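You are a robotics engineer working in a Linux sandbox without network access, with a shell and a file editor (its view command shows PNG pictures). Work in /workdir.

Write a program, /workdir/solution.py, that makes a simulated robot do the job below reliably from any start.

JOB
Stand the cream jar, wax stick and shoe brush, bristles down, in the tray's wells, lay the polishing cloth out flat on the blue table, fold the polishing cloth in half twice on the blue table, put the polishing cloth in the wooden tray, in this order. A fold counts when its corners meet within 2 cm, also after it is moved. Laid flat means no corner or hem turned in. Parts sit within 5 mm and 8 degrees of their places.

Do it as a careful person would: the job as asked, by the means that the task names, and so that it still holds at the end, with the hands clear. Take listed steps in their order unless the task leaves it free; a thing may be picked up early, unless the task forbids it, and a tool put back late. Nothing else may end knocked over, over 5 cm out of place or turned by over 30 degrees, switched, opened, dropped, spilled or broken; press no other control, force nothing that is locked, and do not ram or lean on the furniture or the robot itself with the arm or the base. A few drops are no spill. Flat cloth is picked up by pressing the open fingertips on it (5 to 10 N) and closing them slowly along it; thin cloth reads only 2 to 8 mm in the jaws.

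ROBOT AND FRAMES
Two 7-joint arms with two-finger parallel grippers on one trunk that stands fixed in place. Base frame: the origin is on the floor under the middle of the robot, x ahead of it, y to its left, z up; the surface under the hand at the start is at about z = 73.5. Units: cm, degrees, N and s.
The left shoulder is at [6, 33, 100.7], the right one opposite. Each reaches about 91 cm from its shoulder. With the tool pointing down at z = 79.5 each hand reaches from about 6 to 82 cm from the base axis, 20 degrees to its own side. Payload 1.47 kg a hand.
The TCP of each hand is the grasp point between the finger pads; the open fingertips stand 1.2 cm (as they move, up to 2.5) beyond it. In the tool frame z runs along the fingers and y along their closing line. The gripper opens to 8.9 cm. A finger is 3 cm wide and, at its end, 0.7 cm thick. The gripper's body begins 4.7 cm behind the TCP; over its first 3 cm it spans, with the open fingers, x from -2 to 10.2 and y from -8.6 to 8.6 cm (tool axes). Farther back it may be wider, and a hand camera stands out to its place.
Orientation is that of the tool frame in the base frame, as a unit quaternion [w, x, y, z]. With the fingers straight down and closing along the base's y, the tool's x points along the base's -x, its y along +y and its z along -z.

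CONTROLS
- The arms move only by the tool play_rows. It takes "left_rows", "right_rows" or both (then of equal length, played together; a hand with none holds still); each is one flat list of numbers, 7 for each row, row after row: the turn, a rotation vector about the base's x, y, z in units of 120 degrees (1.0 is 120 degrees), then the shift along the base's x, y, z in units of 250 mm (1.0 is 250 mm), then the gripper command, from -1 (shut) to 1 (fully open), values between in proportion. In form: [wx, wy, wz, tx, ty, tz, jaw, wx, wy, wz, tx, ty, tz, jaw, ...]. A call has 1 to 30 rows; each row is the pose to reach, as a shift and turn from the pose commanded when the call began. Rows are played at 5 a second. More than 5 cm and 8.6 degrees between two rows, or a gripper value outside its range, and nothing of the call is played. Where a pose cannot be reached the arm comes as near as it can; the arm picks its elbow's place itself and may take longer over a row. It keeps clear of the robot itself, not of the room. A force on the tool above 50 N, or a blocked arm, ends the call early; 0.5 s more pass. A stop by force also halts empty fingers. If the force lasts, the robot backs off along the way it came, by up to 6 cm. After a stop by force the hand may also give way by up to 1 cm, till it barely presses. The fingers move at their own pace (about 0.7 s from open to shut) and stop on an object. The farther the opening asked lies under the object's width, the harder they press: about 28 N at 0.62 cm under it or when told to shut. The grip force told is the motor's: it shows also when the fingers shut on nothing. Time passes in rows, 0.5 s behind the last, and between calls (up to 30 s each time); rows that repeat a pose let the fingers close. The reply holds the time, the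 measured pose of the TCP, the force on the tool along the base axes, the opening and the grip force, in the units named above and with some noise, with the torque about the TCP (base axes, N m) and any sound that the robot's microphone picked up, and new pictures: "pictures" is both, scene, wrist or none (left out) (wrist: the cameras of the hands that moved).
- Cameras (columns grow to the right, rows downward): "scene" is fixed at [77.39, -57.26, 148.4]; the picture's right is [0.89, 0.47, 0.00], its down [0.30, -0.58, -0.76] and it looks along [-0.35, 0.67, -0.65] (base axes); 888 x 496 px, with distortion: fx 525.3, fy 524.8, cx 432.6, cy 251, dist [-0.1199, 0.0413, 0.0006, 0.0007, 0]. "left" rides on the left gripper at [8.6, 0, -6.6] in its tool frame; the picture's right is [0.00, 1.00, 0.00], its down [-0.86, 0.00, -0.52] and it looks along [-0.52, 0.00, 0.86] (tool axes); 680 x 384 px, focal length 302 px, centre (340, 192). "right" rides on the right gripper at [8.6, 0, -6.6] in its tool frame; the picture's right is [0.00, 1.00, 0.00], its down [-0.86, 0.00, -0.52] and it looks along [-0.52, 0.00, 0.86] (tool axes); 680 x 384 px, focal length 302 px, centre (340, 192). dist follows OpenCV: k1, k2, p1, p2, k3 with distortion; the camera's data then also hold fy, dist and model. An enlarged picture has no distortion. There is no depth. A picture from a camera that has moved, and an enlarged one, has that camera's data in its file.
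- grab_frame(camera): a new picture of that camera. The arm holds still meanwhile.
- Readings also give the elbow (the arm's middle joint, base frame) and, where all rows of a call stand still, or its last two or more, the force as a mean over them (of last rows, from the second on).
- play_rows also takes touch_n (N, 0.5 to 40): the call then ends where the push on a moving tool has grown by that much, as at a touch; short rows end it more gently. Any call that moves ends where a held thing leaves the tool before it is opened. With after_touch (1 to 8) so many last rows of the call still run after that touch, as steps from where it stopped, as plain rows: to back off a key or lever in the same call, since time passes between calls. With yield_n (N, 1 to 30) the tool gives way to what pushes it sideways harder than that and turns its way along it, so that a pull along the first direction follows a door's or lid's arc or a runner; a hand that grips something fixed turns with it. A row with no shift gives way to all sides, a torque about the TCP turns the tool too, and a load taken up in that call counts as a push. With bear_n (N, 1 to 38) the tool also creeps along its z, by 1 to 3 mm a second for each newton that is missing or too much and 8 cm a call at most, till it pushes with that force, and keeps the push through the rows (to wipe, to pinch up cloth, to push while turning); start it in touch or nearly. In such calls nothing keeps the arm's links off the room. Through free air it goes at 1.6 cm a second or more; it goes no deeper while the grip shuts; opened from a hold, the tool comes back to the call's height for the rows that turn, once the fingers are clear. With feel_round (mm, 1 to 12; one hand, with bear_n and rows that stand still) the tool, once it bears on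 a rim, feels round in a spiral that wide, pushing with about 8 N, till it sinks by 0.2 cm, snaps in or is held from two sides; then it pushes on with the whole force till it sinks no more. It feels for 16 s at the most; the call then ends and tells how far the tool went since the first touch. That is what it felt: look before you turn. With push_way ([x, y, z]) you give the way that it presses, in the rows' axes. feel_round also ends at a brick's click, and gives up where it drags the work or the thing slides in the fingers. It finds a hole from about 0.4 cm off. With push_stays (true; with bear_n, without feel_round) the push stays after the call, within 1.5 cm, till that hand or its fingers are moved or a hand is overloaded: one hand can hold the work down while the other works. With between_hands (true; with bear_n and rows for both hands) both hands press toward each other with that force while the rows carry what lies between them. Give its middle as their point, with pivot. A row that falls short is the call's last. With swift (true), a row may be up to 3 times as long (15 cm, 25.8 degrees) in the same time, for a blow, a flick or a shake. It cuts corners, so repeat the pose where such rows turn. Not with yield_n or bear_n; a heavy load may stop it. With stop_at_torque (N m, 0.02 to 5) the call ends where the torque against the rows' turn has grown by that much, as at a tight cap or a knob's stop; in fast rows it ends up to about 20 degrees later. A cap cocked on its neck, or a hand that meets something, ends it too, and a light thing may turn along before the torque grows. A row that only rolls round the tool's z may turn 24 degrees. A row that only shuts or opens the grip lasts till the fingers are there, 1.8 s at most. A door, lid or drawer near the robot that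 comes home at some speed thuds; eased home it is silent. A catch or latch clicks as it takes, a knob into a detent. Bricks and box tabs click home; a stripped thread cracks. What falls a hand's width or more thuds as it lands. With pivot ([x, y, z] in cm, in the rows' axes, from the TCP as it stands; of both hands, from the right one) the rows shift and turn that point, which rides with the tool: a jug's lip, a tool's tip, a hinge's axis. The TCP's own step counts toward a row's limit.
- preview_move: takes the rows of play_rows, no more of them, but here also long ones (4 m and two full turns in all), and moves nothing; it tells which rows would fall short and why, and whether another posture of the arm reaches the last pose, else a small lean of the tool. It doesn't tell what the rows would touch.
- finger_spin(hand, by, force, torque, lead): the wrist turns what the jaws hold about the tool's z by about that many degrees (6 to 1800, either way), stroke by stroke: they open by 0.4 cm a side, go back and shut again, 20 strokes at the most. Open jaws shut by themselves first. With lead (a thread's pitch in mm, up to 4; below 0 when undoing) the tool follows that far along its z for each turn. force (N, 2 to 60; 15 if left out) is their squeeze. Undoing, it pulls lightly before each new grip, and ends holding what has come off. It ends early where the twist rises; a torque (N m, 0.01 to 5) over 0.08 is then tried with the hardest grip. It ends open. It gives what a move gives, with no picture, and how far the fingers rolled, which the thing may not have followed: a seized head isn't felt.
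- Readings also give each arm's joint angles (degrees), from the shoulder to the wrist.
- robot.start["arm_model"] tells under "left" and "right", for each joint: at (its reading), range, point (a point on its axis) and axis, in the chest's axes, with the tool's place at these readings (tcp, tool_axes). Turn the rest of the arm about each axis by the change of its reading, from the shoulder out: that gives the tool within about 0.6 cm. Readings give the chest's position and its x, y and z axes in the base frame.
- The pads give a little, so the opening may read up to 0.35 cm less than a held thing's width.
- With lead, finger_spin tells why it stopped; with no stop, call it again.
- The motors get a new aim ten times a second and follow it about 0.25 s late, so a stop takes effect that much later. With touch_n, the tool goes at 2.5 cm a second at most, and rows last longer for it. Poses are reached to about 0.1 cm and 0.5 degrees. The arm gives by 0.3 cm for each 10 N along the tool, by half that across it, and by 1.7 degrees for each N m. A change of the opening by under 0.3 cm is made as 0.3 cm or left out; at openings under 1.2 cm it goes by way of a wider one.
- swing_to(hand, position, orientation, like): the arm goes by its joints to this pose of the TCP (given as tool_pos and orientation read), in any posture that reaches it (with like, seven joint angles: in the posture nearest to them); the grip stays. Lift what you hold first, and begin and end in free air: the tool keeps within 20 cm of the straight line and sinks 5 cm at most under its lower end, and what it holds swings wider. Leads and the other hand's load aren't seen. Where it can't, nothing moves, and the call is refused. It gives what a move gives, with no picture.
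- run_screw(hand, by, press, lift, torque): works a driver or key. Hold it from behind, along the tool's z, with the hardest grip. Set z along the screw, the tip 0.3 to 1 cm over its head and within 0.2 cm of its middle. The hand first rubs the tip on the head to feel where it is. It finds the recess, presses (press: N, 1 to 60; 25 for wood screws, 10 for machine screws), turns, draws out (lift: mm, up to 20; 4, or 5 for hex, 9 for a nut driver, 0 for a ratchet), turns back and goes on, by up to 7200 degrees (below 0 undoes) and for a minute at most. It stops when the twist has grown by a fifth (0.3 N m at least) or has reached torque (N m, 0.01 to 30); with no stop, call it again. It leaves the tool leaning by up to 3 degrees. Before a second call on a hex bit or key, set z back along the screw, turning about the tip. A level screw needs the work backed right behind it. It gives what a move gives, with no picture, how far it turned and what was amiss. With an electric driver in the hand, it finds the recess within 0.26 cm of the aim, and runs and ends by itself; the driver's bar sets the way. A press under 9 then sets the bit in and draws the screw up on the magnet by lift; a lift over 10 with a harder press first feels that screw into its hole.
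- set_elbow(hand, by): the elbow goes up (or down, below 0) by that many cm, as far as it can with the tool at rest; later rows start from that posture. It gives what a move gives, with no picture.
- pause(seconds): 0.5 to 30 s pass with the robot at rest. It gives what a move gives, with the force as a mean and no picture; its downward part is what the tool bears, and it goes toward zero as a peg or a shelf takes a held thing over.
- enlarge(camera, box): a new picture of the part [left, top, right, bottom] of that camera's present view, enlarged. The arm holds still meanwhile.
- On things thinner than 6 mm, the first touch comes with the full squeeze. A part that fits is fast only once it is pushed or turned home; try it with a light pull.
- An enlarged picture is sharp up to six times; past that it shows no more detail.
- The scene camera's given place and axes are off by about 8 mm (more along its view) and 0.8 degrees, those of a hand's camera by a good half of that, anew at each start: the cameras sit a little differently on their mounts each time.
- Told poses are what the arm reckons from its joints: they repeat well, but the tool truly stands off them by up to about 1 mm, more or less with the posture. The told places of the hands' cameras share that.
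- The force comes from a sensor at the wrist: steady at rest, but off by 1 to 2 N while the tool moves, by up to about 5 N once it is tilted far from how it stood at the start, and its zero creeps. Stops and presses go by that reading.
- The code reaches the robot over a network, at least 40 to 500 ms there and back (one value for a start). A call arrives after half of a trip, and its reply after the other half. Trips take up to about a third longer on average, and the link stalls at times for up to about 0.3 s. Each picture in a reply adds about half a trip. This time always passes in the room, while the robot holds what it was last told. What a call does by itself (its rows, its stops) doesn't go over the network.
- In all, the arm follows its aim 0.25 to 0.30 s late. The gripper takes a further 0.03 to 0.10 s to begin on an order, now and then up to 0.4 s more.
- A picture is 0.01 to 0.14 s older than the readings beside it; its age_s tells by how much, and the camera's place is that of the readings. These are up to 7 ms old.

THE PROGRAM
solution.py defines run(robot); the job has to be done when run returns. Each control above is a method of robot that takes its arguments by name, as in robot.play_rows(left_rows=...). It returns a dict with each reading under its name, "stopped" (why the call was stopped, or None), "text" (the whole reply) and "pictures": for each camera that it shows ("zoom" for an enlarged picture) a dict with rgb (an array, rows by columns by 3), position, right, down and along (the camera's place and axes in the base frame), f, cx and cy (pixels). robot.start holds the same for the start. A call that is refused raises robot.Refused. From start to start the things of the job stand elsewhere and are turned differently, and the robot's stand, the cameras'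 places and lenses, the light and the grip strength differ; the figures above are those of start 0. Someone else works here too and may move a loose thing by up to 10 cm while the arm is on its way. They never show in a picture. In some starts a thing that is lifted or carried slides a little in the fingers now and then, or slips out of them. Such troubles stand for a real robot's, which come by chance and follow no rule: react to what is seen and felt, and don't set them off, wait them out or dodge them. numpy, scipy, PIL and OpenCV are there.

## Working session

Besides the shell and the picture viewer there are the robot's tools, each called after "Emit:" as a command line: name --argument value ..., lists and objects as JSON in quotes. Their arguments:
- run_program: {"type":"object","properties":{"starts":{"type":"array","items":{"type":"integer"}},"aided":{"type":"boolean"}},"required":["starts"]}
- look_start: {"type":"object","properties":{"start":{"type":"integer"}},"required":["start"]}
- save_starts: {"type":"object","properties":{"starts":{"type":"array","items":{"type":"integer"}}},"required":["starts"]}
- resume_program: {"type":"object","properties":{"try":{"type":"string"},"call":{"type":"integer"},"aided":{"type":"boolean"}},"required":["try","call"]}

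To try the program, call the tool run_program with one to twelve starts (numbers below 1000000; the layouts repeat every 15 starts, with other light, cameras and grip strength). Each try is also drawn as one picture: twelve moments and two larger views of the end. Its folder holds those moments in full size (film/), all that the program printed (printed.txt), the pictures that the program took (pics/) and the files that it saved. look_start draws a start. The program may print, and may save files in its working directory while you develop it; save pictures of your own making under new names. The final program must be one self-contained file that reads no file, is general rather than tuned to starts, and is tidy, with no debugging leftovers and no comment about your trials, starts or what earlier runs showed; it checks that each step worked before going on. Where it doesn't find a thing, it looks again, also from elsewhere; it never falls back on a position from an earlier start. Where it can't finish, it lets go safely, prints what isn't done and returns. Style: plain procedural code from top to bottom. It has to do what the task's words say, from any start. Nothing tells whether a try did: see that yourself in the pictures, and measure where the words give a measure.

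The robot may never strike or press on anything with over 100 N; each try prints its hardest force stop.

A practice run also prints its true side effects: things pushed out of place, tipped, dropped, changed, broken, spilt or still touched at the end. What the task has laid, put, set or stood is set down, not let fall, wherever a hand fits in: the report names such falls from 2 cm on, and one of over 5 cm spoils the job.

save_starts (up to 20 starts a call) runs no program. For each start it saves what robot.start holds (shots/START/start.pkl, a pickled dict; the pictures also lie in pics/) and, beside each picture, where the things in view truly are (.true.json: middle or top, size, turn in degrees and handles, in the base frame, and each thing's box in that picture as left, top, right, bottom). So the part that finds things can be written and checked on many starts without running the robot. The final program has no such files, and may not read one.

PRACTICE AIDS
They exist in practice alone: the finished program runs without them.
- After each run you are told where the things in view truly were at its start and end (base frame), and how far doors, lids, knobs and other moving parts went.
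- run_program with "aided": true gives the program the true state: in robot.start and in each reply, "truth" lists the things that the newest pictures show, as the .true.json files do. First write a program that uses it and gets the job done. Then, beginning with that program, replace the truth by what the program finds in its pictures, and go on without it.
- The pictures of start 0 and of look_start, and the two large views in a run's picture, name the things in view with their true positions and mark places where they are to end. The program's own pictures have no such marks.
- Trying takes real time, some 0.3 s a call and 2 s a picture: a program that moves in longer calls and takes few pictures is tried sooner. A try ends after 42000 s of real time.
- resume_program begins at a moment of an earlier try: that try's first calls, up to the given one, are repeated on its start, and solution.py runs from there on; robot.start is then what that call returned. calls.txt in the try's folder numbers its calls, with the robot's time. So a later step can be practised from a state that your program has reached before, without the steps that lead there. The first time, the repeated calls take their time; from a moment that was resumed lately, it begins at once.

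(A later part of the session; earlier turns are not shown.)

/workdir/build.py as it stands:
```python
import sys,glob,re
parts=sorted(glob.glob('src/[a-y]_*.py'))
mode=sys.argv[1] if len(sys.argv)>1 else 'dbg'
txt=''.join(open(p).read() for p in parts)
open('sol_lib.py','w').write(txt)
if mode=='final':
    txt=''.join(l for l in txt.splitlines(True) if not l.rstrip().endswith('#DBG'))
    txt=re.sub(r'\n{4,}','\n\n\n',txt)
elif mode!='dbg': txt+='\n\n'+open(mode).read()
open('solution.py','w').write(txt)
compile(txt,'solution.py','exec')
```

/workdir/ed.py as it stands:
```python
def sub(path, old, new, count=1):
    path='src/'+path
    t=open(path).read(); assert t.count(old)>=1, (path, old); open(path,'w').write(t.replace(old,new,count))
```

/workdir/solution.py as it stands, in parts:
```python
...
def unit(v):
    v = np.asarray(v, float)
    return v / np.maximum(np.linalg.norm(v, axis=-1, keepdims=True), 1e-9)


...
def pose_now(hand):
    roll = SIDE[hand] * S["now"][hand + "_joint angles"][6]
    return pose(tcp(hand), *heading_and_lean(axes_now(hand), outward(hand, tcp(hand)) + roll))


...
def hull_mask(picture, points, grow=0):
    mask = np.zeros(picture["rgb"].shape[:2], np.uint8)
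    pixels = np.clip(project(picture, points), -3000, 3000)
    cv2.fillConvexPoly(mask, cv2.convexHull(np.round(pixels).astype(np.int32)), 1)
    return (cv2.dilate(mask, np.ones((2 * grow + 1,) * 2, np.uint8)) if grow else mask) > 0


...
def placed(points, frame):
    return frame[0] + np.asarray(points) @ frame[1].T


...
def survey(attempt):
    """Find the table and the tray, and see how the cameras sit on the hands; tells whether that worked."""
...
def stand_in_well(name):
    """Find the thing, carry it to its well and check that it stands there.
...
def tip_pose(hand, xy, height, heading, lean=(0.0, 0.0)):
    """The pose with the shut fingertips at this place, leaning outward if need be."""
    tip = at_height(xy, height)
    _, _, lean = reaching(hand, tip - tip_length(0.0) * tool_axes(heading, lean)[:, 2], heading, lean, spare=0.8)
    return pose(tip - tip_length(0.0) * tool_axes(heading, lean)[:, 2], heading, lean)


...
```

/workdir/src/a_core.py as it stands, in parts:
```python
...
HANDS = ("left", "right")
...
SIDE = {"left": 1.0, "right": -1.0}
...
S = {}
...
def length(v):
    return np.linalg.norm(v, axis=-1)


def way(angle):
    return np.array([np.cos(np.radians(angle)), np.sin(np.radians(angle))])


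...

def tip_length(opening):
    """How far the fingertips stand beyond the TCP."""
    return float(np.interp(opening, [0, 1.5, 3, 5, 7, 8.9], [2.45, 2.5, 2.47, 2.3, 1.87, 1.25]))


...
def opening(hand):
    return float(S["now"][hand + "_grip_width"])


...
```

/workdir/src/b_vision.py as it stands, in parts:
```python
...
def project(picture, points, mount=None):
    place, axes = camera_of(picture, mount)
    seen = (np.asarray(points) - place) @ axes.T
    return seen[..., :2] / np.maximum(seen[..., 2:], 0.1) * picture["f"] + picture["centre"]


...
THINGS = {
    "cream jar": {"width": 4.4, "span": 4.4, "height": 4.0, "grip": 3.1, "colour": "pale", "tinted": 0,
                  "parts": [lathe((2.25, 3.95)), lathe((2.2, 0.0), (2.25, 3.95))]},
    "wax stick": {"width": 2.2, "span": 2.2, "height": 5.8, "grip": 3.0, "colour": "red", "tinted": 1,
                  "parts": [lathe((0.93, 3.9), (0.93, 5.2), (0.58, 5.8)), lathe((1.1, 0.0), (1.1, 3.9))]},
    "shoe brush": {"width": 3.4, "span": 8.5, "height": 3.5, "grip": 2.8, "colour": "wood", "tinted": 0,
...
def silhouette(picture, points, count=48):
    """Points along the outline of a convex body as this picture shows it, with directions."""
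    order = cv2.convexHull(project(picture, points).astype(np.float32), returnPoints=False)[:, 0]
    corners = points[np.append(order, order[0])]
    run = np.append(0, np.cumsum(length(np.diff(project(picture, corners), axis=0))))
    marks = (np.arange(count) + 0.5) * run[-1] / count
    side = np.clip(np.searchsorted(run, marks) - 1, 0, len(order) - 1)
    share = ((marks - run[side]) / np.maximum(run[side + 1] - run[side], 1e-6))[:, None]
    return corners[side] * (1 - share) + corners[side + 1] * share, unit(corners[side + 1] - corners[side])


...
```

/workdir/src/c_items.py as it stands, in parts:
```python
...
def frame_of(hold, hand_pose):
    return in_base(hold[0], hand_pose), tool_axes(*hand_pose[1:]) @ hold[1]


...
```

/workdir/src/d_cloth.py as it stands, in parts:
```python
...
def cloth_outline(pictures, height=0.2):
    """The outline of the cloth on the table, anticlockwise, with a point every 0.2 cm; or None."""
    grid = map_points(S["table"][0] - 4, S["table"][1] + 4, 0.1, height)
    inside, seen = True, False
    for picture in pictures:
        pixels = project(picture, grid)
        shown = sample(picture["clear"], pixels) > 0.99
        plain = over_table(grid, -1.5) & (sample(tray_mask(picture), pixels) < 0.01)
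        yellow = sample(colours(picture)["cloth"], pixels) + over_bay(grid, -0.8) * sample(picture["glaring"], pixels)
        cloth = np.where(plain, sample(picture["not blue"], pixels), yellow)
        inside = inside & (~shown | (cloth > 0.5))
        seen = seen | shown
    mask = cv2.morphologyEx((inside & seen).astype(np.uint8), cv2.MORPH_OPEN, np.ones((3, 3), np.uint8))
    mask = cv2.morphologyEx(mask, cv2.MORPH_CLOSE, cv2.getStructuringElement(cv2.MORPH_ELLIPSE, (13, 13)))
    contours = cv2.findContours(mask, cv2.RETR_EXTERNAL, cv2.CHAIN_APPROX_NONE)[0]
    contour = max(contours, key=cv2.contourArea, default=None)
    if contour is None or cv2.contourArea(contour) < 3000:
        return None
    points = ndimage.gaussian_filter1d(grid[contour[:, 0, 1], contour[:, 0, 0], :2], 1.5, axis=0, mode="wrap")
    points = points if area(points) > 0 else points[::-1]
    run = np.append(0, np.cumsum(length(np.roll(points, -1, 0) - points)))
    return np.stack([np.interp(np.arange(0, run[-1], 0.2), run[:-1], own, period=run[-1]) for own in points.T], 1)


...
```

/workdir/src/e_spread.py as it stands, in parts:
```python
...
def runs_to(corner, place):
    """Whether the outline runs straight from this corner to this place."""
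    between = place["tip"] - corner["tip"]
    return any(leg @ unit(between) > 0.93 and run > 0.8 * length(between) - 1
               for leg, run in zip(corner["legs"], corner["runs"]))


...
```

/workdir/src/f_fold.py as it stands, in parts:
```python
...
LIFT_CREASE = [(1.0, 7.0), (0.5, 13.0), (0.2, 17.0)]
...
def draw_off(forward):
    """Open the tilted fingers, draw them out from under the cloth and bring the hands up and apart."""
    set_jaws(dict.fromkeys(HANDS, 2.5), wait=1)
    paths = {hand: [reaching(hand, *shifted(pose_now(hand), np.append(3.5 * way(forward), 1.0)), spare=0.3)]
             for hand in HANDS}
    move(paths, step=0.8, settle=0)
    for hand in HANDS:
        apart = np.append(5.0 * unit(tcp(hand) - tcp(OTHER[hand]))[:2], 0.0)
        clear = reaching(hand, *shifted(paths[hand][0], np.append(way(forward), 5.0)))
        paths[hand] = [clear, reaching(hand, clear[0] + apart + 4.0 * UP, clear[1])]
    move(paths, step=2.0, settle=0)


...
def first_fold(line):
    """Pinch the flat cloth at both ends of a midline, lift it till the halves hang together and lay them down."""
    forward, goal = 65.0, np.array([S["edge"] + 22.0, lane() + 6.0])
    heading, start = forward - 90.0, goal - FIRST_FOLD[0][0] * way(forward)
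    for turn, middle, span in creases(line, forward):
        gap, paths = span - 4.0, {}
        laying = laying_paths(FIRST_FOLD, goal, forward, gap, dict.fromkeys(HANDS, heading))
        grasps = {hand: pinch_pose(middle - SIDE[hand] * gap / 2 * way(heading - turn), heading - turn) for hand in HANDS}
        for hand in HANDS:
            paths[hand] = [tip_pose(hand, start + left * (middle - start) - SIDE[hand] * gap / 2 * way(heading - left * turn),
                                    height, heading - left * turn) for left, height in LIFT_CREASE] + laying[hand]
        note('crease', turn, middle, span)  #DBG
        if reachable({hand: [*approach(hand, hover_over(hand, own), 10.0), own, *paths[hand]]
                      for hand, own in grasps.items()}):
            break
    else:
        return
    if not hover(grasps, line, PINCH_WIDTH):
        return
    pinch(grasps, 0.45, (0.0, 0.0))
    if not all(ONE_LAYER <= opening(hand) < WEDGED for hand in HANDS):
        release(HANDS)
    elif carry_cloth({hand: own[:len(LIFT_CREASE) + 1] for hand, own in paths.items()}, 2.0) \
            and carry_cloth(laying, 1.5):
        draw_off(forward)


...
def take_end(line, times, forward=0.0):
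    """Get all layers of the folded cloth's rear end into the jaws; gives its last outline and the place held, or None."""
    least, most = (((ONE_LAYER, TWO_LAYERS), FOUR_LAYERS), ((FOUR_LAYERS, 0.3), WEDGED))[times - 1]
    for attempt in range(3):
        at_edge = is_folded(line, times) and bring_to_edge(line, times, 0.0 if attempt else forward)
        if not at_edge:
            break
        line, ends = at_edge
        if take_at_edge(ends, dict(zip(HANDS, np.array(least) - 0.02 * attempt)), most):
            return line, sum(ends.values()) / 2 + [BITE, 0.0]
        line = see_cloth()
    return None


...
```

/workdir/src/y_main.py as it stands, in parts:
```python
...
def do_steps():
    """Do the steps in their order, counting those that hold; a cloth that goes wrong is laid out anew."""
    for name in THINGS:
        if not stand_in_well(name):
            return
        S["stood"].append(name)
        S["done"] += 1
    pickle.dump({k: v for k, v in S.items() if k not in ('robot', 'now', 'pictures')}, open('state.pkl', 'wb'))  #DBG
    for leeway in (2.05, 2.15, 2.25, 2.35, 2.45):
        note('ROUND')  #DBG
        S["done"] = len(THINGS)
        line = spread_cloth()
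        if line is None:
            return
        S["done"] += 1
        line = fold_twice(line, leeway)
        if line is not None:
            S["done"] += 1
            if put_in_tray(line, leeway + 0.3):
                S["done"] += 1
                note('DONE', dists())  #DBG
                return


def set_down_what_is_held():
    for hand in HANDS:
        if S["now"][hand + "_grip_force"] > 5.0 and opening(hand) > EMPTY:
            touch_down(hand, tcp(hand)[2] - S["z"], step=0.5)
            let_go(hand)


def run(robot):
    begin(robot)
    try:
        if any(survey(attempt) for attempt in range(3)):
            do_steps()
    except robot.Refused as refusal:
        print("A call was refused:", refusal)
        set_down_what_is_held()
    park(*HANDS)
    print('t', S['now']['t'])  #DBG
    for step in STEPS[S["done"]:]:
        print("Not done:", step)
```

```bash
cd /workdir && python3 - <<'E'
from ed import sub
sub('b_vision.py','''    run = np.append(0, np.cumsum(length(np.diff(project(picture, corners), axis=0))))
    marks = (np.arange(count) + 0.5) * run[-1] / count
    side = np.clip(np.searchsorted(run, marks) - 1, 0, len(order) - 1)
    share = ((marks - run[side]) / np.maximum(run[side + 1] - run[side], 1e-6))[:, None]''','''    arc = np.append(0, np.cumsum(length(np.diff(project(picture, corners), axis=0))))
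    marks = (np.arange(count) + 0.5) * arc[-1] / count
    side = np.clip(np.searchsorted(arc, marks) - 1, 0, len(order) - 1)
    share = ((marks - arc[side]) / np.maximum(arc[side + 1] - arc[side], 1e-6))[:, None]''')
sub('d_cloth.py','''    run = np.append(0, np.cumsum(length(np.roll(points, -1, 0) - points)))
    return np.stack([np.interp(np.arange(0, run[-1], 0.2), run[:-1], own, period=run[-1]) for own in points.T], 1)''','''    arc = np.append(0, np.cumsum(length(np.roll(points, -1, 0) - points)))
    return np.stack([np.interp(np.arange(0, arc[-1], 0.2), arc[:-1], own, period=arc[-1]) for own in points.T], 1)''')
sub('a_core.py','''def tip_length(opening):
    """How far the fingertips stand beyond the TCP."""
    return float(np.interp(opening, ''','''def tip_length(width):
    """How far the fingertips stand beyond the TCP at this opening."""
    return float(np.interp(width, ''')
s=open('src/b_vision.py').read().replace('trial','guess'); open('src/b_vision.py','w').write(s)
sub('y_main.py','''    for name in THINGS:
        if not stand_in_well(name):''','''    for name in list(THINGS)[len(S["stood"]):]:
        if not stand_in_well(name):''')
sub('y_main.py','''    try:
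        if any(survey(attempt) for attempt in range(3)):
            do_steps()
    except robot.Refused as refusal:
        print("A call was refused:", refusal)
        set_down_what_is_held()
''','''    for attempt in range(3):
        try:
            if survey(attempt):
                do_steps()
                break
        except robot.Refused as refusal:
            print("A call was refused:", refusal)
            set_down_what_is_held()
''')
sub('f_fold.py','''        gap, paths = span - 4.0, {}
''','''        gap = span - 4.0
''')
sub('f_fold.py','''        for hand in HANDS:
            paths[hand] = [tip_pose(hand, start + left * (middle - start) - SIDE[hand] * gap / 2 * way(heading - left * turn),
                                    height, heading - left * turn) for left, height in LIFT_CREASE] + laying[hand]
''','''        lifting = [(start + share * (middle - start), height, heading - share * turn) for share, height in LIFT_CREASE]
        paths = {hand: [tip_pose(hand, spot - SIDE[hand] * gap / 2 * way(own), height, own)
                        for spot, height, own in lifting] + laying[hand] for hand in HANDS}
''')
E
python3 build.py final; awk 'length>122{print NR": "$0}' solution.py; python3 - <<'E'
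import re
s=open('/workdir/solution.py').read()
print([m for m in re.findall(r'([^\n]{1,200})\n\n?def (\w+)',s) if not m[0].startswith('#')])
E
grep -n "guess" src/b_vision.py | head -12 | cut -c1-140; grep -n "^ *#" solution.py | cut -c1-160
```

```text
1080:         swept = np.vstack([in_base(body, [a + (b - a) * share for a, b in zip(*over)]) for share in np.linspace(0, 1, 20)])
1108:         picture["clear"] &= ~hull_mask(picture, placed(np.vstack(THINGS[name]["parts"]), frame_of(hold, pose_now(hand))), 10)
1562:         worth = (a["worth"] + b["worth"] + 6 * (a["odds"] * runs_to(a, b) + b["odds"] * runs_to(b, a)) * min(1.0, span / 27)
1565:         options = [sorted(((cost + (0.3 + 4 * side) * abs(way(own[1] + turn)[1]) + max(0.0, abs(own[1] + turn) - 100) / 5, own)
[]
203:    def misfit(guess):
204:        mounts = {hand: guess[3 + 6 * i:9 + 6 * i] for i, hand in enumerate(hands)}
205:        rims = on_tray(points, tray=guess[:3])
208:        return np.concatenate([*errors, 0.1 * (guess[:3] - start[:3]), guess[3:]])
343:        guess = moved(values)
344:        return np.concatenate([((project(picture, placed(own, guess)) - found) * normals).sum(1)
392:def standing_guesses(name, picture, level):
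420:def fallen_guesses(name, picture):
422:    guesses = [guess for level in (0.0, TRAY_FLOOR, TRAY_HEIGHT) for guess in standing_guesses(name, picture, level)
423:               if length(guess[0] - on_tray(WELLS[name])) > 0.8]
426:        guesses += [tipped(name, foot + 2.2 * UP, heading, 90.0) for foot, _ in guesses for heading in headings[:6]]
427:        guesses += [tipped(name, on_tray(WELLS[name], 3.4), heading, 42.0) for heading in headings]
36:# ---------------------------------------------------------------- geometry
129:# ---------------------------------------------------------------- room for the hand
168:# ---------------------------------------------------------------- motion
310:# ---------------------------------------------------------------- cameras
440:# ---------------------------------------------------------------- table and tray
557:# ---------------------------------------------------------------- finding the three things
558:# A thing's frame is (middle of its foot, its axes).
567:# The convex parts of each thing, from the top down; the colour is that of the part named by "tinted".
781:# ---------------------------------------------------------------- getting to know the place
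855:# ---------------------------------------------------------------- room among the things
886:# ---------------------------------------------------------------- standing the things in the wells
887:# A hold is a thing's frame in the axes of the tool that grips it.
1164:# ---------------------------------------------------------------- seeing the cloth
1291:# ---------------------------------------------------------------- handling the cloth
1462:# ---------------------------------------------------------------- laying the cloth out
1463:# A lay is a list of stations: how far the fingertips are beyond the table's near edge, how far each hand is
1464:# to its own side of where it would be in the lane, and how high.
1648:# ---------------------------------------------------------------- folding and stowing
1649:# Both hands carry a crease or an end of the cloth, and lay it down with that part leading.
1650:# Stations: how far the fingertips are short of the goal, how high, and their tilt.
1651:# On the way to the first fold: the share of that way that is left, and the height.
1942:# ---------------------------------------------------------------- the job
```

```bash
cd /workdir && python3 - <<'E'
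from ed import sub
sub('c_items.py','''zip(*over)]) for share in np.linspace(0, 1, 20)])''','''zip(*over)])
                           for share in np.linspace(0, 1, 20)])''')
sub('c_items.py','''        picture["clear"] &= ~hull_mask(picture, placed(np.vstack(THINGS[name]["parts"]), frame_of(hold, pose_now(hand))), 10)
''','''        held = placed(np.vstack(THINGS[name]["parts"]), frame_of(hold, pose_now(hand)))
        picture["clear"] &= ~hull_mask(picture, held, 10)
''')
sub('e_spread.py','''        worth = (a["worth"] + b["worth"] + 6 * (a["odds"] * runs_to(a, b) + b["odds"] * runs_to(b, a)) * min(1.0, span / 27)
''','''        joined = a["odds"] * runs_to(a, b) + b["odds"] * runs_to(b, a)
        worth = (a["worth"] + b["worth"] + 6 * joined * min(1.0, span / 27)
''')
sub('e_spread.py','''abs(way(own[1] + turn)[1]) + max(0.0, abs(own[1] + turn) - 100) / 5, own)
''','''abs(way(own[1] + turn)[1])
                            + max(0.0, abs(own[1] + turn) - 100) / 5, own)
''')
sub('e_spread.py','''    return any(leg @ unit(between) > 0.93 and run > 0.8 * length(between) - 1
               for leg, run in zip''','''    return any(leg @ unit(between) > 0.93 and straight > 0.8 * length(between) - 1
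               for leg, straight in zip''')
E
python3 build.py; python3 build.py final; python3 -c "import solution"; grep -c DBG solution.py; cp -r src old/src092; cp solution.py old/solution092.py; md5sum solution.py
```

```text
0
80793e2b8d5989953409efd59d1a0df8  solution.py
```

Emit:
run_program --starts '[102,103,104,105,106,107,108,109,110,111,112,113]'

```text
start 102: the program ran to its end; ended at 947 s after 462 calls; force stops 0; side effects: none; picture: runs/092_start102/film.png
truly, at the start (base frame, cm): shoe brush middle [76.9, -9.8, 75.2], turned -32.0 degrees; cream jar middle [72.2, 18.8, 75.5], turned -43.0 degrees; wax stick middle [74.6, 28.5, 76.4], turned -138.0 degrees; polishing cloth middle [67.2, -11.2, 75.8], its own corners [[68.8, 0.6, 74.0], [66.4, -11.3, 73.6], [74.5, -16.0, 73.6], [65.5, -5.5, 77.9]], 18% lying open; blue table top [59.0, 0.5, 73.5], turned 0.0 degrees; wooden tray top [48.5, 20.0, 74.1], turned -90.0 degrees; small punch middle [44.2, 40.0, 76.5], turned -90.0 degrees; small punch middle [39.8, 40.0, 76.5], turned -90.0 degrees; medium punch middle [48.6, 40.0, 76.5], turned -90.0 degrees; small punch middle [35.4, 40.0, 76.5], turned -90.0 degrees; wooden tray middle [52.0, 20.0, 74.8], turned -90.0 degrees; medium punch middle [46.4, 44.0, 76.5], turned -90.0 degrees; large punch middle [42.0, 44.0, 76.5], turned -90.0 degrees; medium punch middle [37.6, 44.0, 76.5], turned -90.0 degrees; small punch middle [50.8, 44.0, 76.5], turned -90.0 degrees; punch rack middle [42.0, 42.0, 74.6], turned -90.0 degrees
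truly, at the end (base frame, cm): shoe brush middle [61.8, 24.8, 75.8], turned -90.0 degrees; cream jar middle [61.8, 16.9, 76.1], turned -134.0 degrees; wax stick middle [61.8, 12.2, 77.0], turned -138.0 degrees; polishing cloth middle [48.9, 20.3, 74.6], its own corners [[41.8, 26.9, 74.5], [42.0, 27.3, 74.2], [42.4, 27.5, 75.1], [41.9, 27.3, 75.2]], 26% lying open; blue table top [59.0, 0.5, 73.5], turned 0.0 degrees; wooden tray top [48.5, 20.0, 74.1], turned -90.0 degrees; small punch middle [35.4, 40.0, 76.5], turned -90.0 degrees; small punch middle [39.8, 40.0, 76.5], turned -90.0 degrees; medium punch middle [37.6, 44.0, 76.5], turned -90.0 degrees; medium punch middle [33.2, 44.0, 76.5], turned -90.0 degrees; small punch middle [44.2, 40.0, 76.5], turned -90.0 degrees; large punch middle [42.0, 44.0, 76.5], turned -90.0 degrees; medium punch middle [46.4, 44.0, 76.5], turned -90.0 degrees; medium punch middle [48.6, 40.0, 76.5], turned -90.0 degrees; punch rack middle [42.0, 42.0, 74.6], turned -90.0 degrees; small punch middle [50.8, 44.0, 76.5], turned -90.0 degrees
truly, parts that move: ninth strap end turns from 0 (shut) to 125 (open) degrees: 125 at the start, 125 to 125 on the way, 125 at the end; first strap end turns from 0 (shut) to 125 (open) degrees: 125 at the start, 125 to 125 on the way, 125 at the end; eighth strap end turns from 0 (shut) to 125 (open) degrees: 125 at the start, 125 to 125 on the way, 125 at the end; fifth strap end turns from 0 (shut) to 125 (open) degrees: 125 at the start, 125 to 125 on the way, 125 at the end; seventh strap end turns from 0 (shut) to 125 (open) degrees: 125 at the start, 125 to 125 on the way, 125 at the end; sixth strap end turns from 0 (shut) to 125 (open) degrees: 125 at the start, 125 to 125 on the way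, 125 at the end; second strap end turns from 0 (shut) to 125 (open) degrees: 125 at the start, 125 to 125 on the way, 125 at the end; third strap end turns from 0 (shut) to 125 (open) degrees: 125 at the start, 125 to 125 on the way, 125 at the end

start 103: the program ran to its end; ended at 672 s after 318 calls; force stops 0; side effects: none; picture: runs/092_start103/film.png
truly, at the start (base frame, cm): shoe brush middle [72.0, 30.5, 75.2], turned 135.0 degrees; cream jar middle [77.2, 21.7, 75.5], turned 130.0 degrees; wax stick middle [68.0, 3.1, 76.4], turned -13.0 degrees; polishing cloth middle [71.0, -16.1, 75.5], its own corners [[68.2, -5.7, 73.6], [71.0, -16.7, 73.6], [81.0, -24.3, 75.4], [65.9, -11.2, 76.1]], 19% lying open; blue table top [59.0, 0.5, 73.5], turned 0.0 degrees; wooden tray top [48.5, 20.0, 74.1], turned -90.0 degrees; ninth strap end middle [58.6, -38.8, 82.3], turned to 125.0 degrees (shut 0.0, open 125.0); first strap end middle [62.2, -38.3, 82.2], turned to 125.0 degrees (shut 0.0, open 125.0); wooden tray middle [52.0, 20.0, 74.8], turned -90.0 degrees; second strap end middle [64.5, -38.3, 82.2], turned to 125.0 degrees (shut 0.0, open 125.0); small punch middle [44.2, 40.0, 76.5], turned -90.0 degrees; medium punch middle [48.6, 40.0, 76.5], turned -90.0 degrees; small punch middle [39.8, 40.0, 76.5], turned -90.0 degrees; small punch middle [35.4, 40.0, 76.5], turned -90.0 degrees; eighth strap end middle [58.6, -45.2, 82.3], turned to 125.0 degrees (shut 0.0, open 125.0); third strap end middle [67.0, -38.7, 82.2], turned to 125.0 degrees (shut 0.0, open 125.0)
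truly, at the end (base frame, cm): shoe brush middle [61.8, 24.6, 75.8], turned 90.0 degrees; cream jar middle [61.8, 17.0, 76.1], turned 115.0 degrees; wax stick middle [61.8, 12.1, 77.0], turned -104.0 degrees; polishing cloth middle [48.6, 20.0, 74.6], its own corners [[42.3, 27.5, 74.8], [42.2, 27.4, 74.2], [42.0, 27.3, 74.3], [42.0, 27.3, 74.6]], 26% lying open; blue table top [59.0, 0.5, 73.5], turned 0.0 degrees; wooden tray top [48.5, 20.0, 74.1], turned -90.0 degrees; small punch middle [35.4, 40.0, 76.5], turned -90.0 degrees; small punch middle [39.8, 40.0, 76.5], turned -90.0 degrees; medium punch middle [37.6, 44.0, 76.5], turned -90.0 degrees; medium punch middle [33.2, 44.0, 76.5], turned -90.0 degrees; small punch middle [44.2, 40.0, 76.5], turned -90.0 degrees; large punch middle [42.0, 44.0, 76.5], turned -90.0 degrees; medium punch middle [46.4, 44.0, 76.5], turned -90.0 degrees; medium punch middle [48.6, 40.0, 76.5], turned -90.0 degrees; small punch middle [50.8, 44.0, 76.5], turned -90.0 degrees; punch rack middle [42.0, 42.0, 74.6], turned -90.0 degrees
truly, parts that move: ninth strap end turns from 0 (shut) to 125 (open) degrees: 125 at the start, 125 to 125 on the way, 125 at the end; first strap end turns from 0 (shut) to 125 (open) degrees: 125 at the start, 125 to 125 on the way, 125 at the end; second strap end turns from 0 (shut) to 125 (open) degrees: 125 at the start, 125 to 125 on the way, 125 at the end; eighth strap end turns from 0 (shut) to 125 (open) degrees: 125 at the start, 125 to 125 on the way, 125 at the end; third strap end turns from 0 (shut) to 125 (open) degrees: 125 at the start, 125 to 125 on the way, 125 at the end; fourth strap end turns from 0 (shut) to 125 (open) degrees: 125 at the start, 125 to 125 on the way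, 125 at the end; fifth strap end turns from 0 (shut) to 125 (open) degrees: 125 at the start, 125 to 125 on the way, 125 at the end; seventh strap end turns from 0 (shut) to 125 (open) degrees: 125 at the start, 125 to 125 on the way, 125 at the end

start 104: the program ran to its end; ended at 690 s after 347 calls; force stops 0; side effects: none; picture: runs/092_start104/film.png
truly, at the start (base frame, cm): shoe brush middle [73.4, 25.8, 75.2], turned -177.0 degrees; cream jar middle [74.3, 32.4, 75.5], turned 174.0 degrees; wax stick middle [66.2, -4.9, 76.4], turned 50.0 degrees; polishing cloth middle [75.0, 0.0, 75.8], its own corners [[72.2, 10.0, 73.6], [72.5, -1.1, 73.6], [84.3, -7.2, 75.3], [70.6, 2.5, 73.7]], 17% lying open; blue table top [59.0, 5.5, 73.5], turned 0.0 degrees; wooden tray top [48.5, 25.0, 74.1], turned -90.0 degrees; ninth strap end middle [58.6, -33.8, 82.3], turned to 125.0 degrees (shut 0.0, open 125.0); first strap end middle [62.2, -33.3, 82.2], turned to 125.0 degrees (shut 0.0, open 125.0); small punch middle [39.8, 45.0, 76.5], turned -90.0 degrees; small punch middle [35.4, 45.0, 76.5], turned -90.0 degrees; eighth strap end middle [58.6, -40.2, 82.3], turned to 125.0 degrees (shut 0.0, open 125.0); small punch middle [44.2, 45.0, 76.5], turned -90.0 degrees; wooden tray middle [52.0, 25.0, 74.8], turned -90.0 degrees; medium punch middle [48.6, 45.0, 76.5], turned -90.0 degrees; moulded upper middle [61.2, -37.1, 78.1], turned 0.0 degrees; medium punch middle [37.6, 49.0, 76.5], turned -90.0 degrees
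truly, at the end (base frame, cm): shoe brush middle [61.8, 29.9, 75.8], turned -90.0 degrees; cream jar middle [61.8, 22.0, 76.1], turned 173.0 degrees; wax stick middle [61.8, 17.2, 77.0], turned -40.0 degrees; polishing cloth middle [49.1, 25.3, 74.5], its own corners [[42.2, 32.4, 74.3], [42.1, 32.4, 74.9], [42.4, 32.3, 75.0], [42.1, 32.3, 74.2]], 25% lying open; blue table top [59.0, 5.5, 73.5], turned 0.0 degrees; wooden tray top [48.5, 25.0, 74.1], turned -90.0 degrees; small punch middle [35.4, 45.0, 76.5], turned -90.0 degrees; small punch middle [39.8, 45.0, 76.5], turned -90.0 degrees; medium punch middle [37.6, 49.0, 76.5], turned -90.0 degrees; small punch middle [44.2, 45.0, 76.5], turned -90.0 degrees; medium punch middle [33.2, 49.0, 76.5], turned -90.0 degrees; large punch middle [42.0, 49.0, 76.5], turned -90.0 degrees; medium punch middle [46.4, 49.0, 76.5], turned -90.0 degrees; medium punch middle [48.6, 45.0, 76.5], turned -90.0 degrees; punch rack middle [42.0, 47.0, 74.6], turned -90.0 degrees; small punch middle [50.8, 49.0, 76.5], turned -90.0 degrees
truly, parts that move: ninth strap end turns from 0 (shut) to 125 (open) degrees: 125 at the start, 125 to 125 on the way, 125 at the end; first strap end turns from 0 (shut) to 125 (open) degrees: 125 at the start, 125 to 125 on the way, 125 at the end; eighth strap end turns from 0 (shut) to 125 (open) degrees: 125 at the start, 125 to 125 on the way, 125 at the end; seventh strap end turns from 0 (shut) to 125 (open) degrees: 125 at the start, 125 to 125 on the way, 125 at the end; sixth strap end turns from 0 (shut) to 125 (open) degrees: 125 at the start, 125 to 125 on the way, 125 at the end; second strap end turns from 0 (shut) to 125 (open) degrees: 125 at the start, 125 to 125 on the way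, 125 at the end; third strap end turns from 0 (shut) to 125 (open) degrees: 125 at the start, 125 to 125 on the way, 125 at the end; fourth strap end turns from 0 (shut) to 125 (open) degrees: 125 at the start, 125 to 125 on the way, 125 at the end

start 105: the program ran to its end; ended at 779 s after 394 calls; force stops 0; side effects: none; picture: runs/092_start105/film.png
truly, at the start (base frame, cm): shoe brush middle [71.0, 24.0, 75.2], turned -90.0 degrees; cream jar middle [75.2, 15.1, 75.5], turned -47.0 degrees; wax stick middle [76.1, 22.1, 76.4], turned -179.0 degrees; polishing cloth middle [77.2, -7.7, 75.4], its own corners [[71.5, 2.2, 73.6], [76.1, -6.4, 73.6], [88.1, -13.0, 70.6], [70.2, -8.4, 73.8]], 25% lying open; blue table top [59.0, 0.5, 73.5], turned 0.0 degrees; wooden tray top [48.5, 20.0, 74.1], turned -90.0 degrees; ninth strap end middle [58.6, -38.8, 82.3], turned to 125.0 degrees (shut 0.0, open 125.0); small punch middle [39.8, 40.0, 76.5], turned -90.0 degrees; small punch middle [44.2, 40.0, 76.5], turned -90.0 degrees; small punch middle [35.4, 40.0, 76.5], turned -90.0 degrees; eighth strap end middle [58.6, -45.2, 82.3], turned to 125.0 degrees (shut 0.0, open 125.0); medium punch middle [48.6, 40.0, 76.5], turned -90.0 degrees; wooden tray middle [52.0, 20.0, 74.8], turned -90.0 degrees; moulded upper middle [61.2, -42.1, 78.1], turned 0.0 degrees; medium punch middle [37.6, 44.0, 76.5], turned -90.0 degrees; large punch middle [42.0, 44.0, 76.5], turned -90.0 degrees
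truly, at the end (base frame, cm): shoe brush middle [61.7, 24.8, 75.8], turned -90.0 degrees; cream jar middle [61.7, 17.0, 76.1], turned -137.0 degrees; wax stick middle [61.8, 12.2, 77.0], turned -135.0 degrees; polishing cloth middle [49.0, 20.1, 74.6], its own corners [[42.0, 27.1, 74.5], [42.2, 27.2, 74.7], [42.3, 27.4, 75.0], [42.0, 26.9, 74.3]], 24% lying open; blue table top [59.0, 0.5, 73.5], turned 0.0 degrees; wooden tray top [48.5, 20.0, 74.1], turned -90.0 degrees; small punch middle [35.4, 40.0, 76.5], turned -90.0 degrees; small punch middle [39.8, 40.0, 76.5], turned -90.0 degrees; medium punch middle [37.6, 44.0, 76.5], turned -90.0 degrees; medium punch middle [33.2, 44.0, 76.5], turned -90.0 degrees; small punch middle [44.2, 40.0, 76.5], turned -90.0 degrees; large punch middle [42.0, 44.0, 76.5], turned -90.0 degrees; medium punch middle [46.4, 44.0, 76.5], turned -90.0 degrees; medium punch middle [48.6, 40.0, 76.5], turned -90.0 degrees; small punch middle [50.8, 44.0, 76.5], turned -90.0 degrees; punch rack middle [42.0, 42.0, 74.6], turned -90.0 degrees
truly, parts that move: ninth strap end turns from 0 (shut) to 125 (open) degrees: 125 at the start, 125 to 125 on the way, 125 at the end; eighth strap end turns from 0 (shut) to 125 (open) degrees: 125 at the start, 125 to 125 on the way, 125 at the end; fifth strap end turns from 0 (shut) to 125 (open) degrees: 125 at the start, 125 to 125 on the way, 125 at the end; seventh strap end turns from 0 (shut) to 125 (open) degrees: 125 at the start, 125 to 125 on the way, 125 at the end; sixth strap end turns from 0 (shut) to 125 (open) degrees: 125 at the start, 125 to 125 on the way, 125 at the end; first strap end turns from 0 (shut) to 125 (open) degrees: 125 at the start, 125 to 125 on the way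, 125 at the end; second strap end turns from 0 (shut) to 125 (open) degrees: 125 at the start, 125 to 125 on the way, 125 at the end; third strap end turns from 0 (shut) to 125 (open) degrees: 125 at the start, 125 to 125 on the way, 125 at the end

start 106: the program ran to its end; ended at 814 s after 420 calls; force stops 0; side effects: none; picture: runs/092_start106/film.png
truly, at the start (base frame, cm): shoe brush middle [75.9, 37.6, 75.2], turned 32.0 degrees; cream jar middle [76.0, 16.3, 75.5], turned 49.0 degrees; wax stick middle [66.1, -6.2, 76.4], turned -87.0 degrees; polishing cloth middle [73.0, -2.6, 75.9], its own corners [[70.3, 7.6, 73.6], [71.5, -3.2, 73.6], [82.5, -8.7, 75.2], [67.8, -1.5, 73.6]], 18% lying open; blue table top [59.0, 5.5, 73.5], turned 0.0 degrees; wooden tray top [48.5, 25.0, 74.1], turned -90.0 degrees; guide plate middle [29.0, 64.5, 75.3], turned -90.0 degrees; top plate middle [37.2, 64.5, 75.8], turned -90.0 degrees; medium punch middle [33.2, 49.0, 76.5], turned -90.0 degrees; medium punch middle [37.6, 49.0, 76.5], turned -90.0 degrees; large punch middle [42.0, 49.0, 76.5], turned -90.0 degrees; small punch middle [35.4, 45.0, 76.5], turned -90.0 degrees; small punch middle [39.8, 45.0, 76.5], turned -90.0 degrees; die base middle [46.5, 64.5, 78.6], turned -90.0 degrees; medium punch middle [46.4, 49.0, 76.5], turned -90.0 degrees; small punch middle [44.2, 45.0, 76.5], turned -90.0 degrees
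truly, at the end (base frame, cm): shoe brush middle [61.7, 29.9, 75.8], turned -91.0 degrees; cream jar middle [61.8, 22.0, 76.1], turned 19.0 degrees; wax stick middle [61.8, 17.1, 77.0], turned 167.0 degrees; polishing cloth middle [49.0, 25.2, 74.6], its own corners [[42.4, 32.1, 75.0], [42.0, 32.2, 74.3], [41.9, 32.3, 74.5], [42.2, 32.5, 74.8]], 25% lying open; blue table top [59.0, 5.5, 73.5], turned 0.0 degrees; wooden tray top [48.5, 25.0, 74.1], turned -90.0 degrees; small punch middle [35.4, 45.0, 76.5], turned -90.0 degrees; small punch middle [39.8, 45.0, 76.5], turned -90.0 degrees; medium punch middle [37.6, 49.0, 76.5], turned -90.0 degrees; small punch middle [44.2, 45.0, 76.5], turned -90.0 degrees; medium punch middle [33.2, 49.0, 76.5], turned -90.0 degrees; large punch middle [42.0, 49.0, 76.5], turned -90.0 degrees; medium punch middle [46.4, 49.0, 76.5], turned -90.0 degrees; medium punch middle [48.6, 45.0, 76.5], turned -90.0 degrees; punch rack middle [42.0, 47.0, 74.6], turned -90.0 degrees; small punch middle [50.8, 49.0, 76.5], turned -90.0 degrees
truly, parts that move: ninth strap end turns from 0 (shut) to 125 (open) degrees: 125 at the start, 125 to 125 on the way, 125 at the end; first strap end turns from 0 (shut) to 125 (open) degrees: 125 at the start, 125 to 125 on the way, 125 at the end; eighth strap end turns from 0 (shut) to 125 (open) degrees: 125 at the start, 125 to 125 on the way, 125 at the end; second strap end turns from 0 (shut) to 125 (open) degrees: 125 at the start, 125 to 125 on the way, 125 at the end; third strap end turns from 0 (shut) to 125 (open) degrees: 125 at the start, 125 to 125 on the way, 125 at the end; sixth strap end turns from 0 (shut) to 125 (open) degrees: 125 at the start, 125 to 125 on the way, 125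 at the end; fourth strap end turns from 0 (shut) to 125 (open) degrees: 125 at the start, 125 to 125 on the way, 125 at the end; fifth strap end turns from 0 (shut) to 125 (open) degrees: 125 at the start, 125 to 125 on the way, 125 at the end

start 107: the program ran to its end; ended at 613 s after 311 calls; force stops 0; side effects: none; picture: runs/092_start107/film.png
truly, at the start (base frame, cm): shoe brush middle [65.9, 1.7, 75.2], turned 147.0 degrees; cream jar middle [70.6, 29.3, 75.5], turned 35.0 degrees; wax stick middle [69.6, 22.3, 76.4], turned -26.0 degrees; polishing cloth middle [81.1, -12.8, 75.2], its own corners [[78.6, -1.9, 73.6], [81.9, -11.7, 73.6], [87.3, -21.4, 68.1], [73.6, -14.4, 73.6]], 19% lying open; blue table top [59.0, 0.5, 73.5], turned 0.0 degrees; wooden tray top [48.5, 20.0, 74.1], turned -90.0 degrees; top plate middle [37.2, 59.5, 75.8], turned -90.0 degrees; guide plate middle [29.0, 59.5, 75.3], turned -90.0 degrees; rib rest middle [29.0, 59.5, 74.1], turned -90.0 degrees; medium punch middle [33.2, 44.0, 76.5], turned -90.0 degrees; die base middle [46.5, 59.5, 78.6], turned -90.0 degrees; medium punch middle [37.6, 44.0, 76.5], turned -90.0 degrees; large punch middle [42.0, 44.0, 76.5], turned -90.0 degrees; ninth strap end middle [58.6, -38.8, 82.3], turned to 125.0 degrees (shut 0.0, open 125.0); small punch middle [35.4, 40.0, 76.5], turned -90.0 degrees; medium punch middle [46.4, 44.0, 76.5], turned -90.0 degrees
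truly, at the end (base frame, cm): shoe brush middle [61.7, 24.7, 75.8], turned 90.0 degrees; cream jar middle [61.8, 16.8, 76.1], turned -54.0 degrees; wax stick middle [61.8, 12.1, 77.0], turned -115.0 degrees; polishing cloth middle [49.0, 20.2, 74.5], its own corners [[42.0, 27.3, 74.8], [41.9, 27.2, 74.3], [42.0, 27.0, 74.2], [42.4, 27.2, 75.1]], 24% lying open; blue table top [59.0, 0.5, 73.5], turned 0.0 degrees; wooden tray top [48.5, 20.0, 74.1], turned -90.0 degrees; small punch middle [35.4, 40.0, 76.5], turned -90.0 degrees; small punch middle [39.8, 40.0, 76.5], turned -90.0 degrees; medium punch middle [37.6, 44.0, 76.5], turned -90.0 degrees; medium punch middle [33.2, 44.0, 76.5], turned -90.0 degrees; small punch middle [44.2, 40.0, 76.5], turned -90.0 degrees; large punch middle [42.0, 44.0, 76.5], turned -90.0 degrees; medium punch middle [46.4, 44.0, 76.5], turned -90.0 degrees; medium punch middle [48.6, 40.0, 76.5], turned -90.0 degrees; small punch middle [50.8, 44.0, 76.5], turned -90.0 degrees; punch rack middle [42.0, 42.0, 74.6], turned -90.0 degrees
truly, parts that move: ninth strap end turns from 0 (shut) to 125 (open) degrees: 125 at the start, 125 to 125 on the way, 125 at the end; first strap end turns from 0 (shut) to 125 (open) degrees: 125 at the start, 125 to 125 on the way, 125 at the end; eighth strap end turns from 0 (shut) to 125 (open) degrees: 125 at the start, 125 to 125 on the way, 125 at the end; fifth strap end turns from 0 (shut) to 125 (open) degrees: 125 at the start, 125 to 125 on the way, 125 at the end; seventh strap end turns from 0 (shut) to 125 (open) degrees: 125 at the start, 125 to 125 on the way, 125 at the end; sixth strap end turns from 0 (shut) to 125 (open) degrees: 125 at the start, 125 to 125 on the way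, 125 at the end; second strap end turns from 0 (shut) to 125 (open) degrees: 125 at the start, 125 to 125 on the way, 125 at the end; third strap end turns from 0 (shut) to 125 (open) degrees: 125 at the start, 125 to 125 on the way, 125 at the end

start 108: the program ran to its end; ended at 570 s after 279 calls; force stops 0; side effects: none; picture: runs/092_start108/film.png
truly, at the start (base frame, cm): shoe brush middle [75.7, -3.3, 75.2], turned -40.0 degrees; cream jar middle [71.9, -20.2, 75.5], turned 167.0 degrees; wax stick middle [52.4, -11.0, 76.4], turned 103.0 degrees; polishing cloth middle [67.2, -18.1, 75.4], its own corners [[65.7, -7.0, 73.6], [68.6, -16.3, 73.6], [76.6, -29.5, 74.0], [58.5, -17.2, 73.7]], 29% lying open; blue table top [59.0, -9.5, 73.5], turned 0.0 degrees; wooden tray top [48.5, 10.0, 74.1], turned -90.0 degrees; wooden tray middle [52.0, 10.0, 74.8], turned -90.0 degrees; small punch middle [44.2, 30.0, 76.5], turned -90.0 degrees; medium punch middle [48.6, 30.0, 76.5], turned -90.0 degrees; small punch middle [39.8, 30.0, 76.5], turned -90.0 degrees; small punch middle [35.4, 30.0, 76.5], turned -90.0 degrees; medium punch middle [46.4, 34.0, 76.5], turned -90.0 degrees; small punch middle [50.8, 34.0, 76.5], turned -90.0 degrees; ninth strap end middle [58.6, -48.8, 82.3], turned to 125.0 degrees (shut 0.0, open 125.0); large punch middle [42.0, 34.0, 76.5], turned -90.0 degrees; punch rack middle [42.0, 32.0, 74.6], turned -90.0 degrees
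truly, at the end (base frame, cm): shoe brush middle [61.7, 14.6, 75.8], turned -90.0 degrees; cream jar middle [61.8, 7.0, 76.1], turned -103.0 degrees; wax stick middle [61.8, 2.2, 77.0], turned 15.0 degrees; polishing cloth middle [49.2, 10.1, 74.5], its own corners [[42.4, 17.3, 74.6], [42.3, 17.3, 74.5], [42.6, 17.0, 74.3], [42.6, 16.6, 74.2]], 26% lying open; blue table top [59.0, -9.5, 73.5], turned 0.0 degrees; wooden tray top [48.5, 10.0, 74.1], turned -90.0 degrees; medium punch middle [37.6, 34.0, 76.5], turned -90.0 degrees; medium punch middle [33.2, 34.0, 76.5], turned -90.0 degrees; large punch middle [42.0, 34.0, 76.5], turned -90.0 degrees; small punch middle [35.4, 30.0, 76.5], turned -90.0 degrees; small punch middle [39.8, 30.0, 76.5], turned -90.0 degrees; medium punch middle [46.4, 34.0, 76.5], turned -90.0 degrees; top plate middle [37.2, 49.5, 75.8], turned -90.0 degrees; small punch middle [44.2, 30.0, 76.5], turned -90.0 degrees; guide plate middle [29.0, 49.5, 75.3], turned -90.0 degrees; small punch middle [50.8, 34.0, 76.5], turned -90.0 degrees
truly, parts that move: ninth strap end turns from 0 (shut) to 125 (open) degrees: 125 at the start, 125 to 125 on the way, 125 at the end; first strap end turns from 0 (shut) to 125 (open) degrees: 125 at the start, 125 to 125 on the way, 125 at the end; second strap end turns from 0 (shut) to 125 (open) degrees: 125 at the start, 125 to 125 on the way, 125 at the end; eighth strap end turns from 0 (shut) to 125 (open) degrees: 125 at the start, 125 to 125 on the way, 125 at the end; third strap end turns from 0 (shut) to 125 (open) degrees: 125 at the start, 125 to 125 on the way, 125 at the end; fourth strap end turns from 0 (shut) to 125 (open) degrees: 125 at the start, 125 to 125 on the way, 125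 at the end; fifth strap end turns from 0 (shut) to 125 (open) degrees: 125 at the start, 125 to 125 on the way, 125 at the end; sixth strap end turns from 0 (shut) to 125 (open) degrees: 125 at the start, 125 to 125 on the way, 125 at the end

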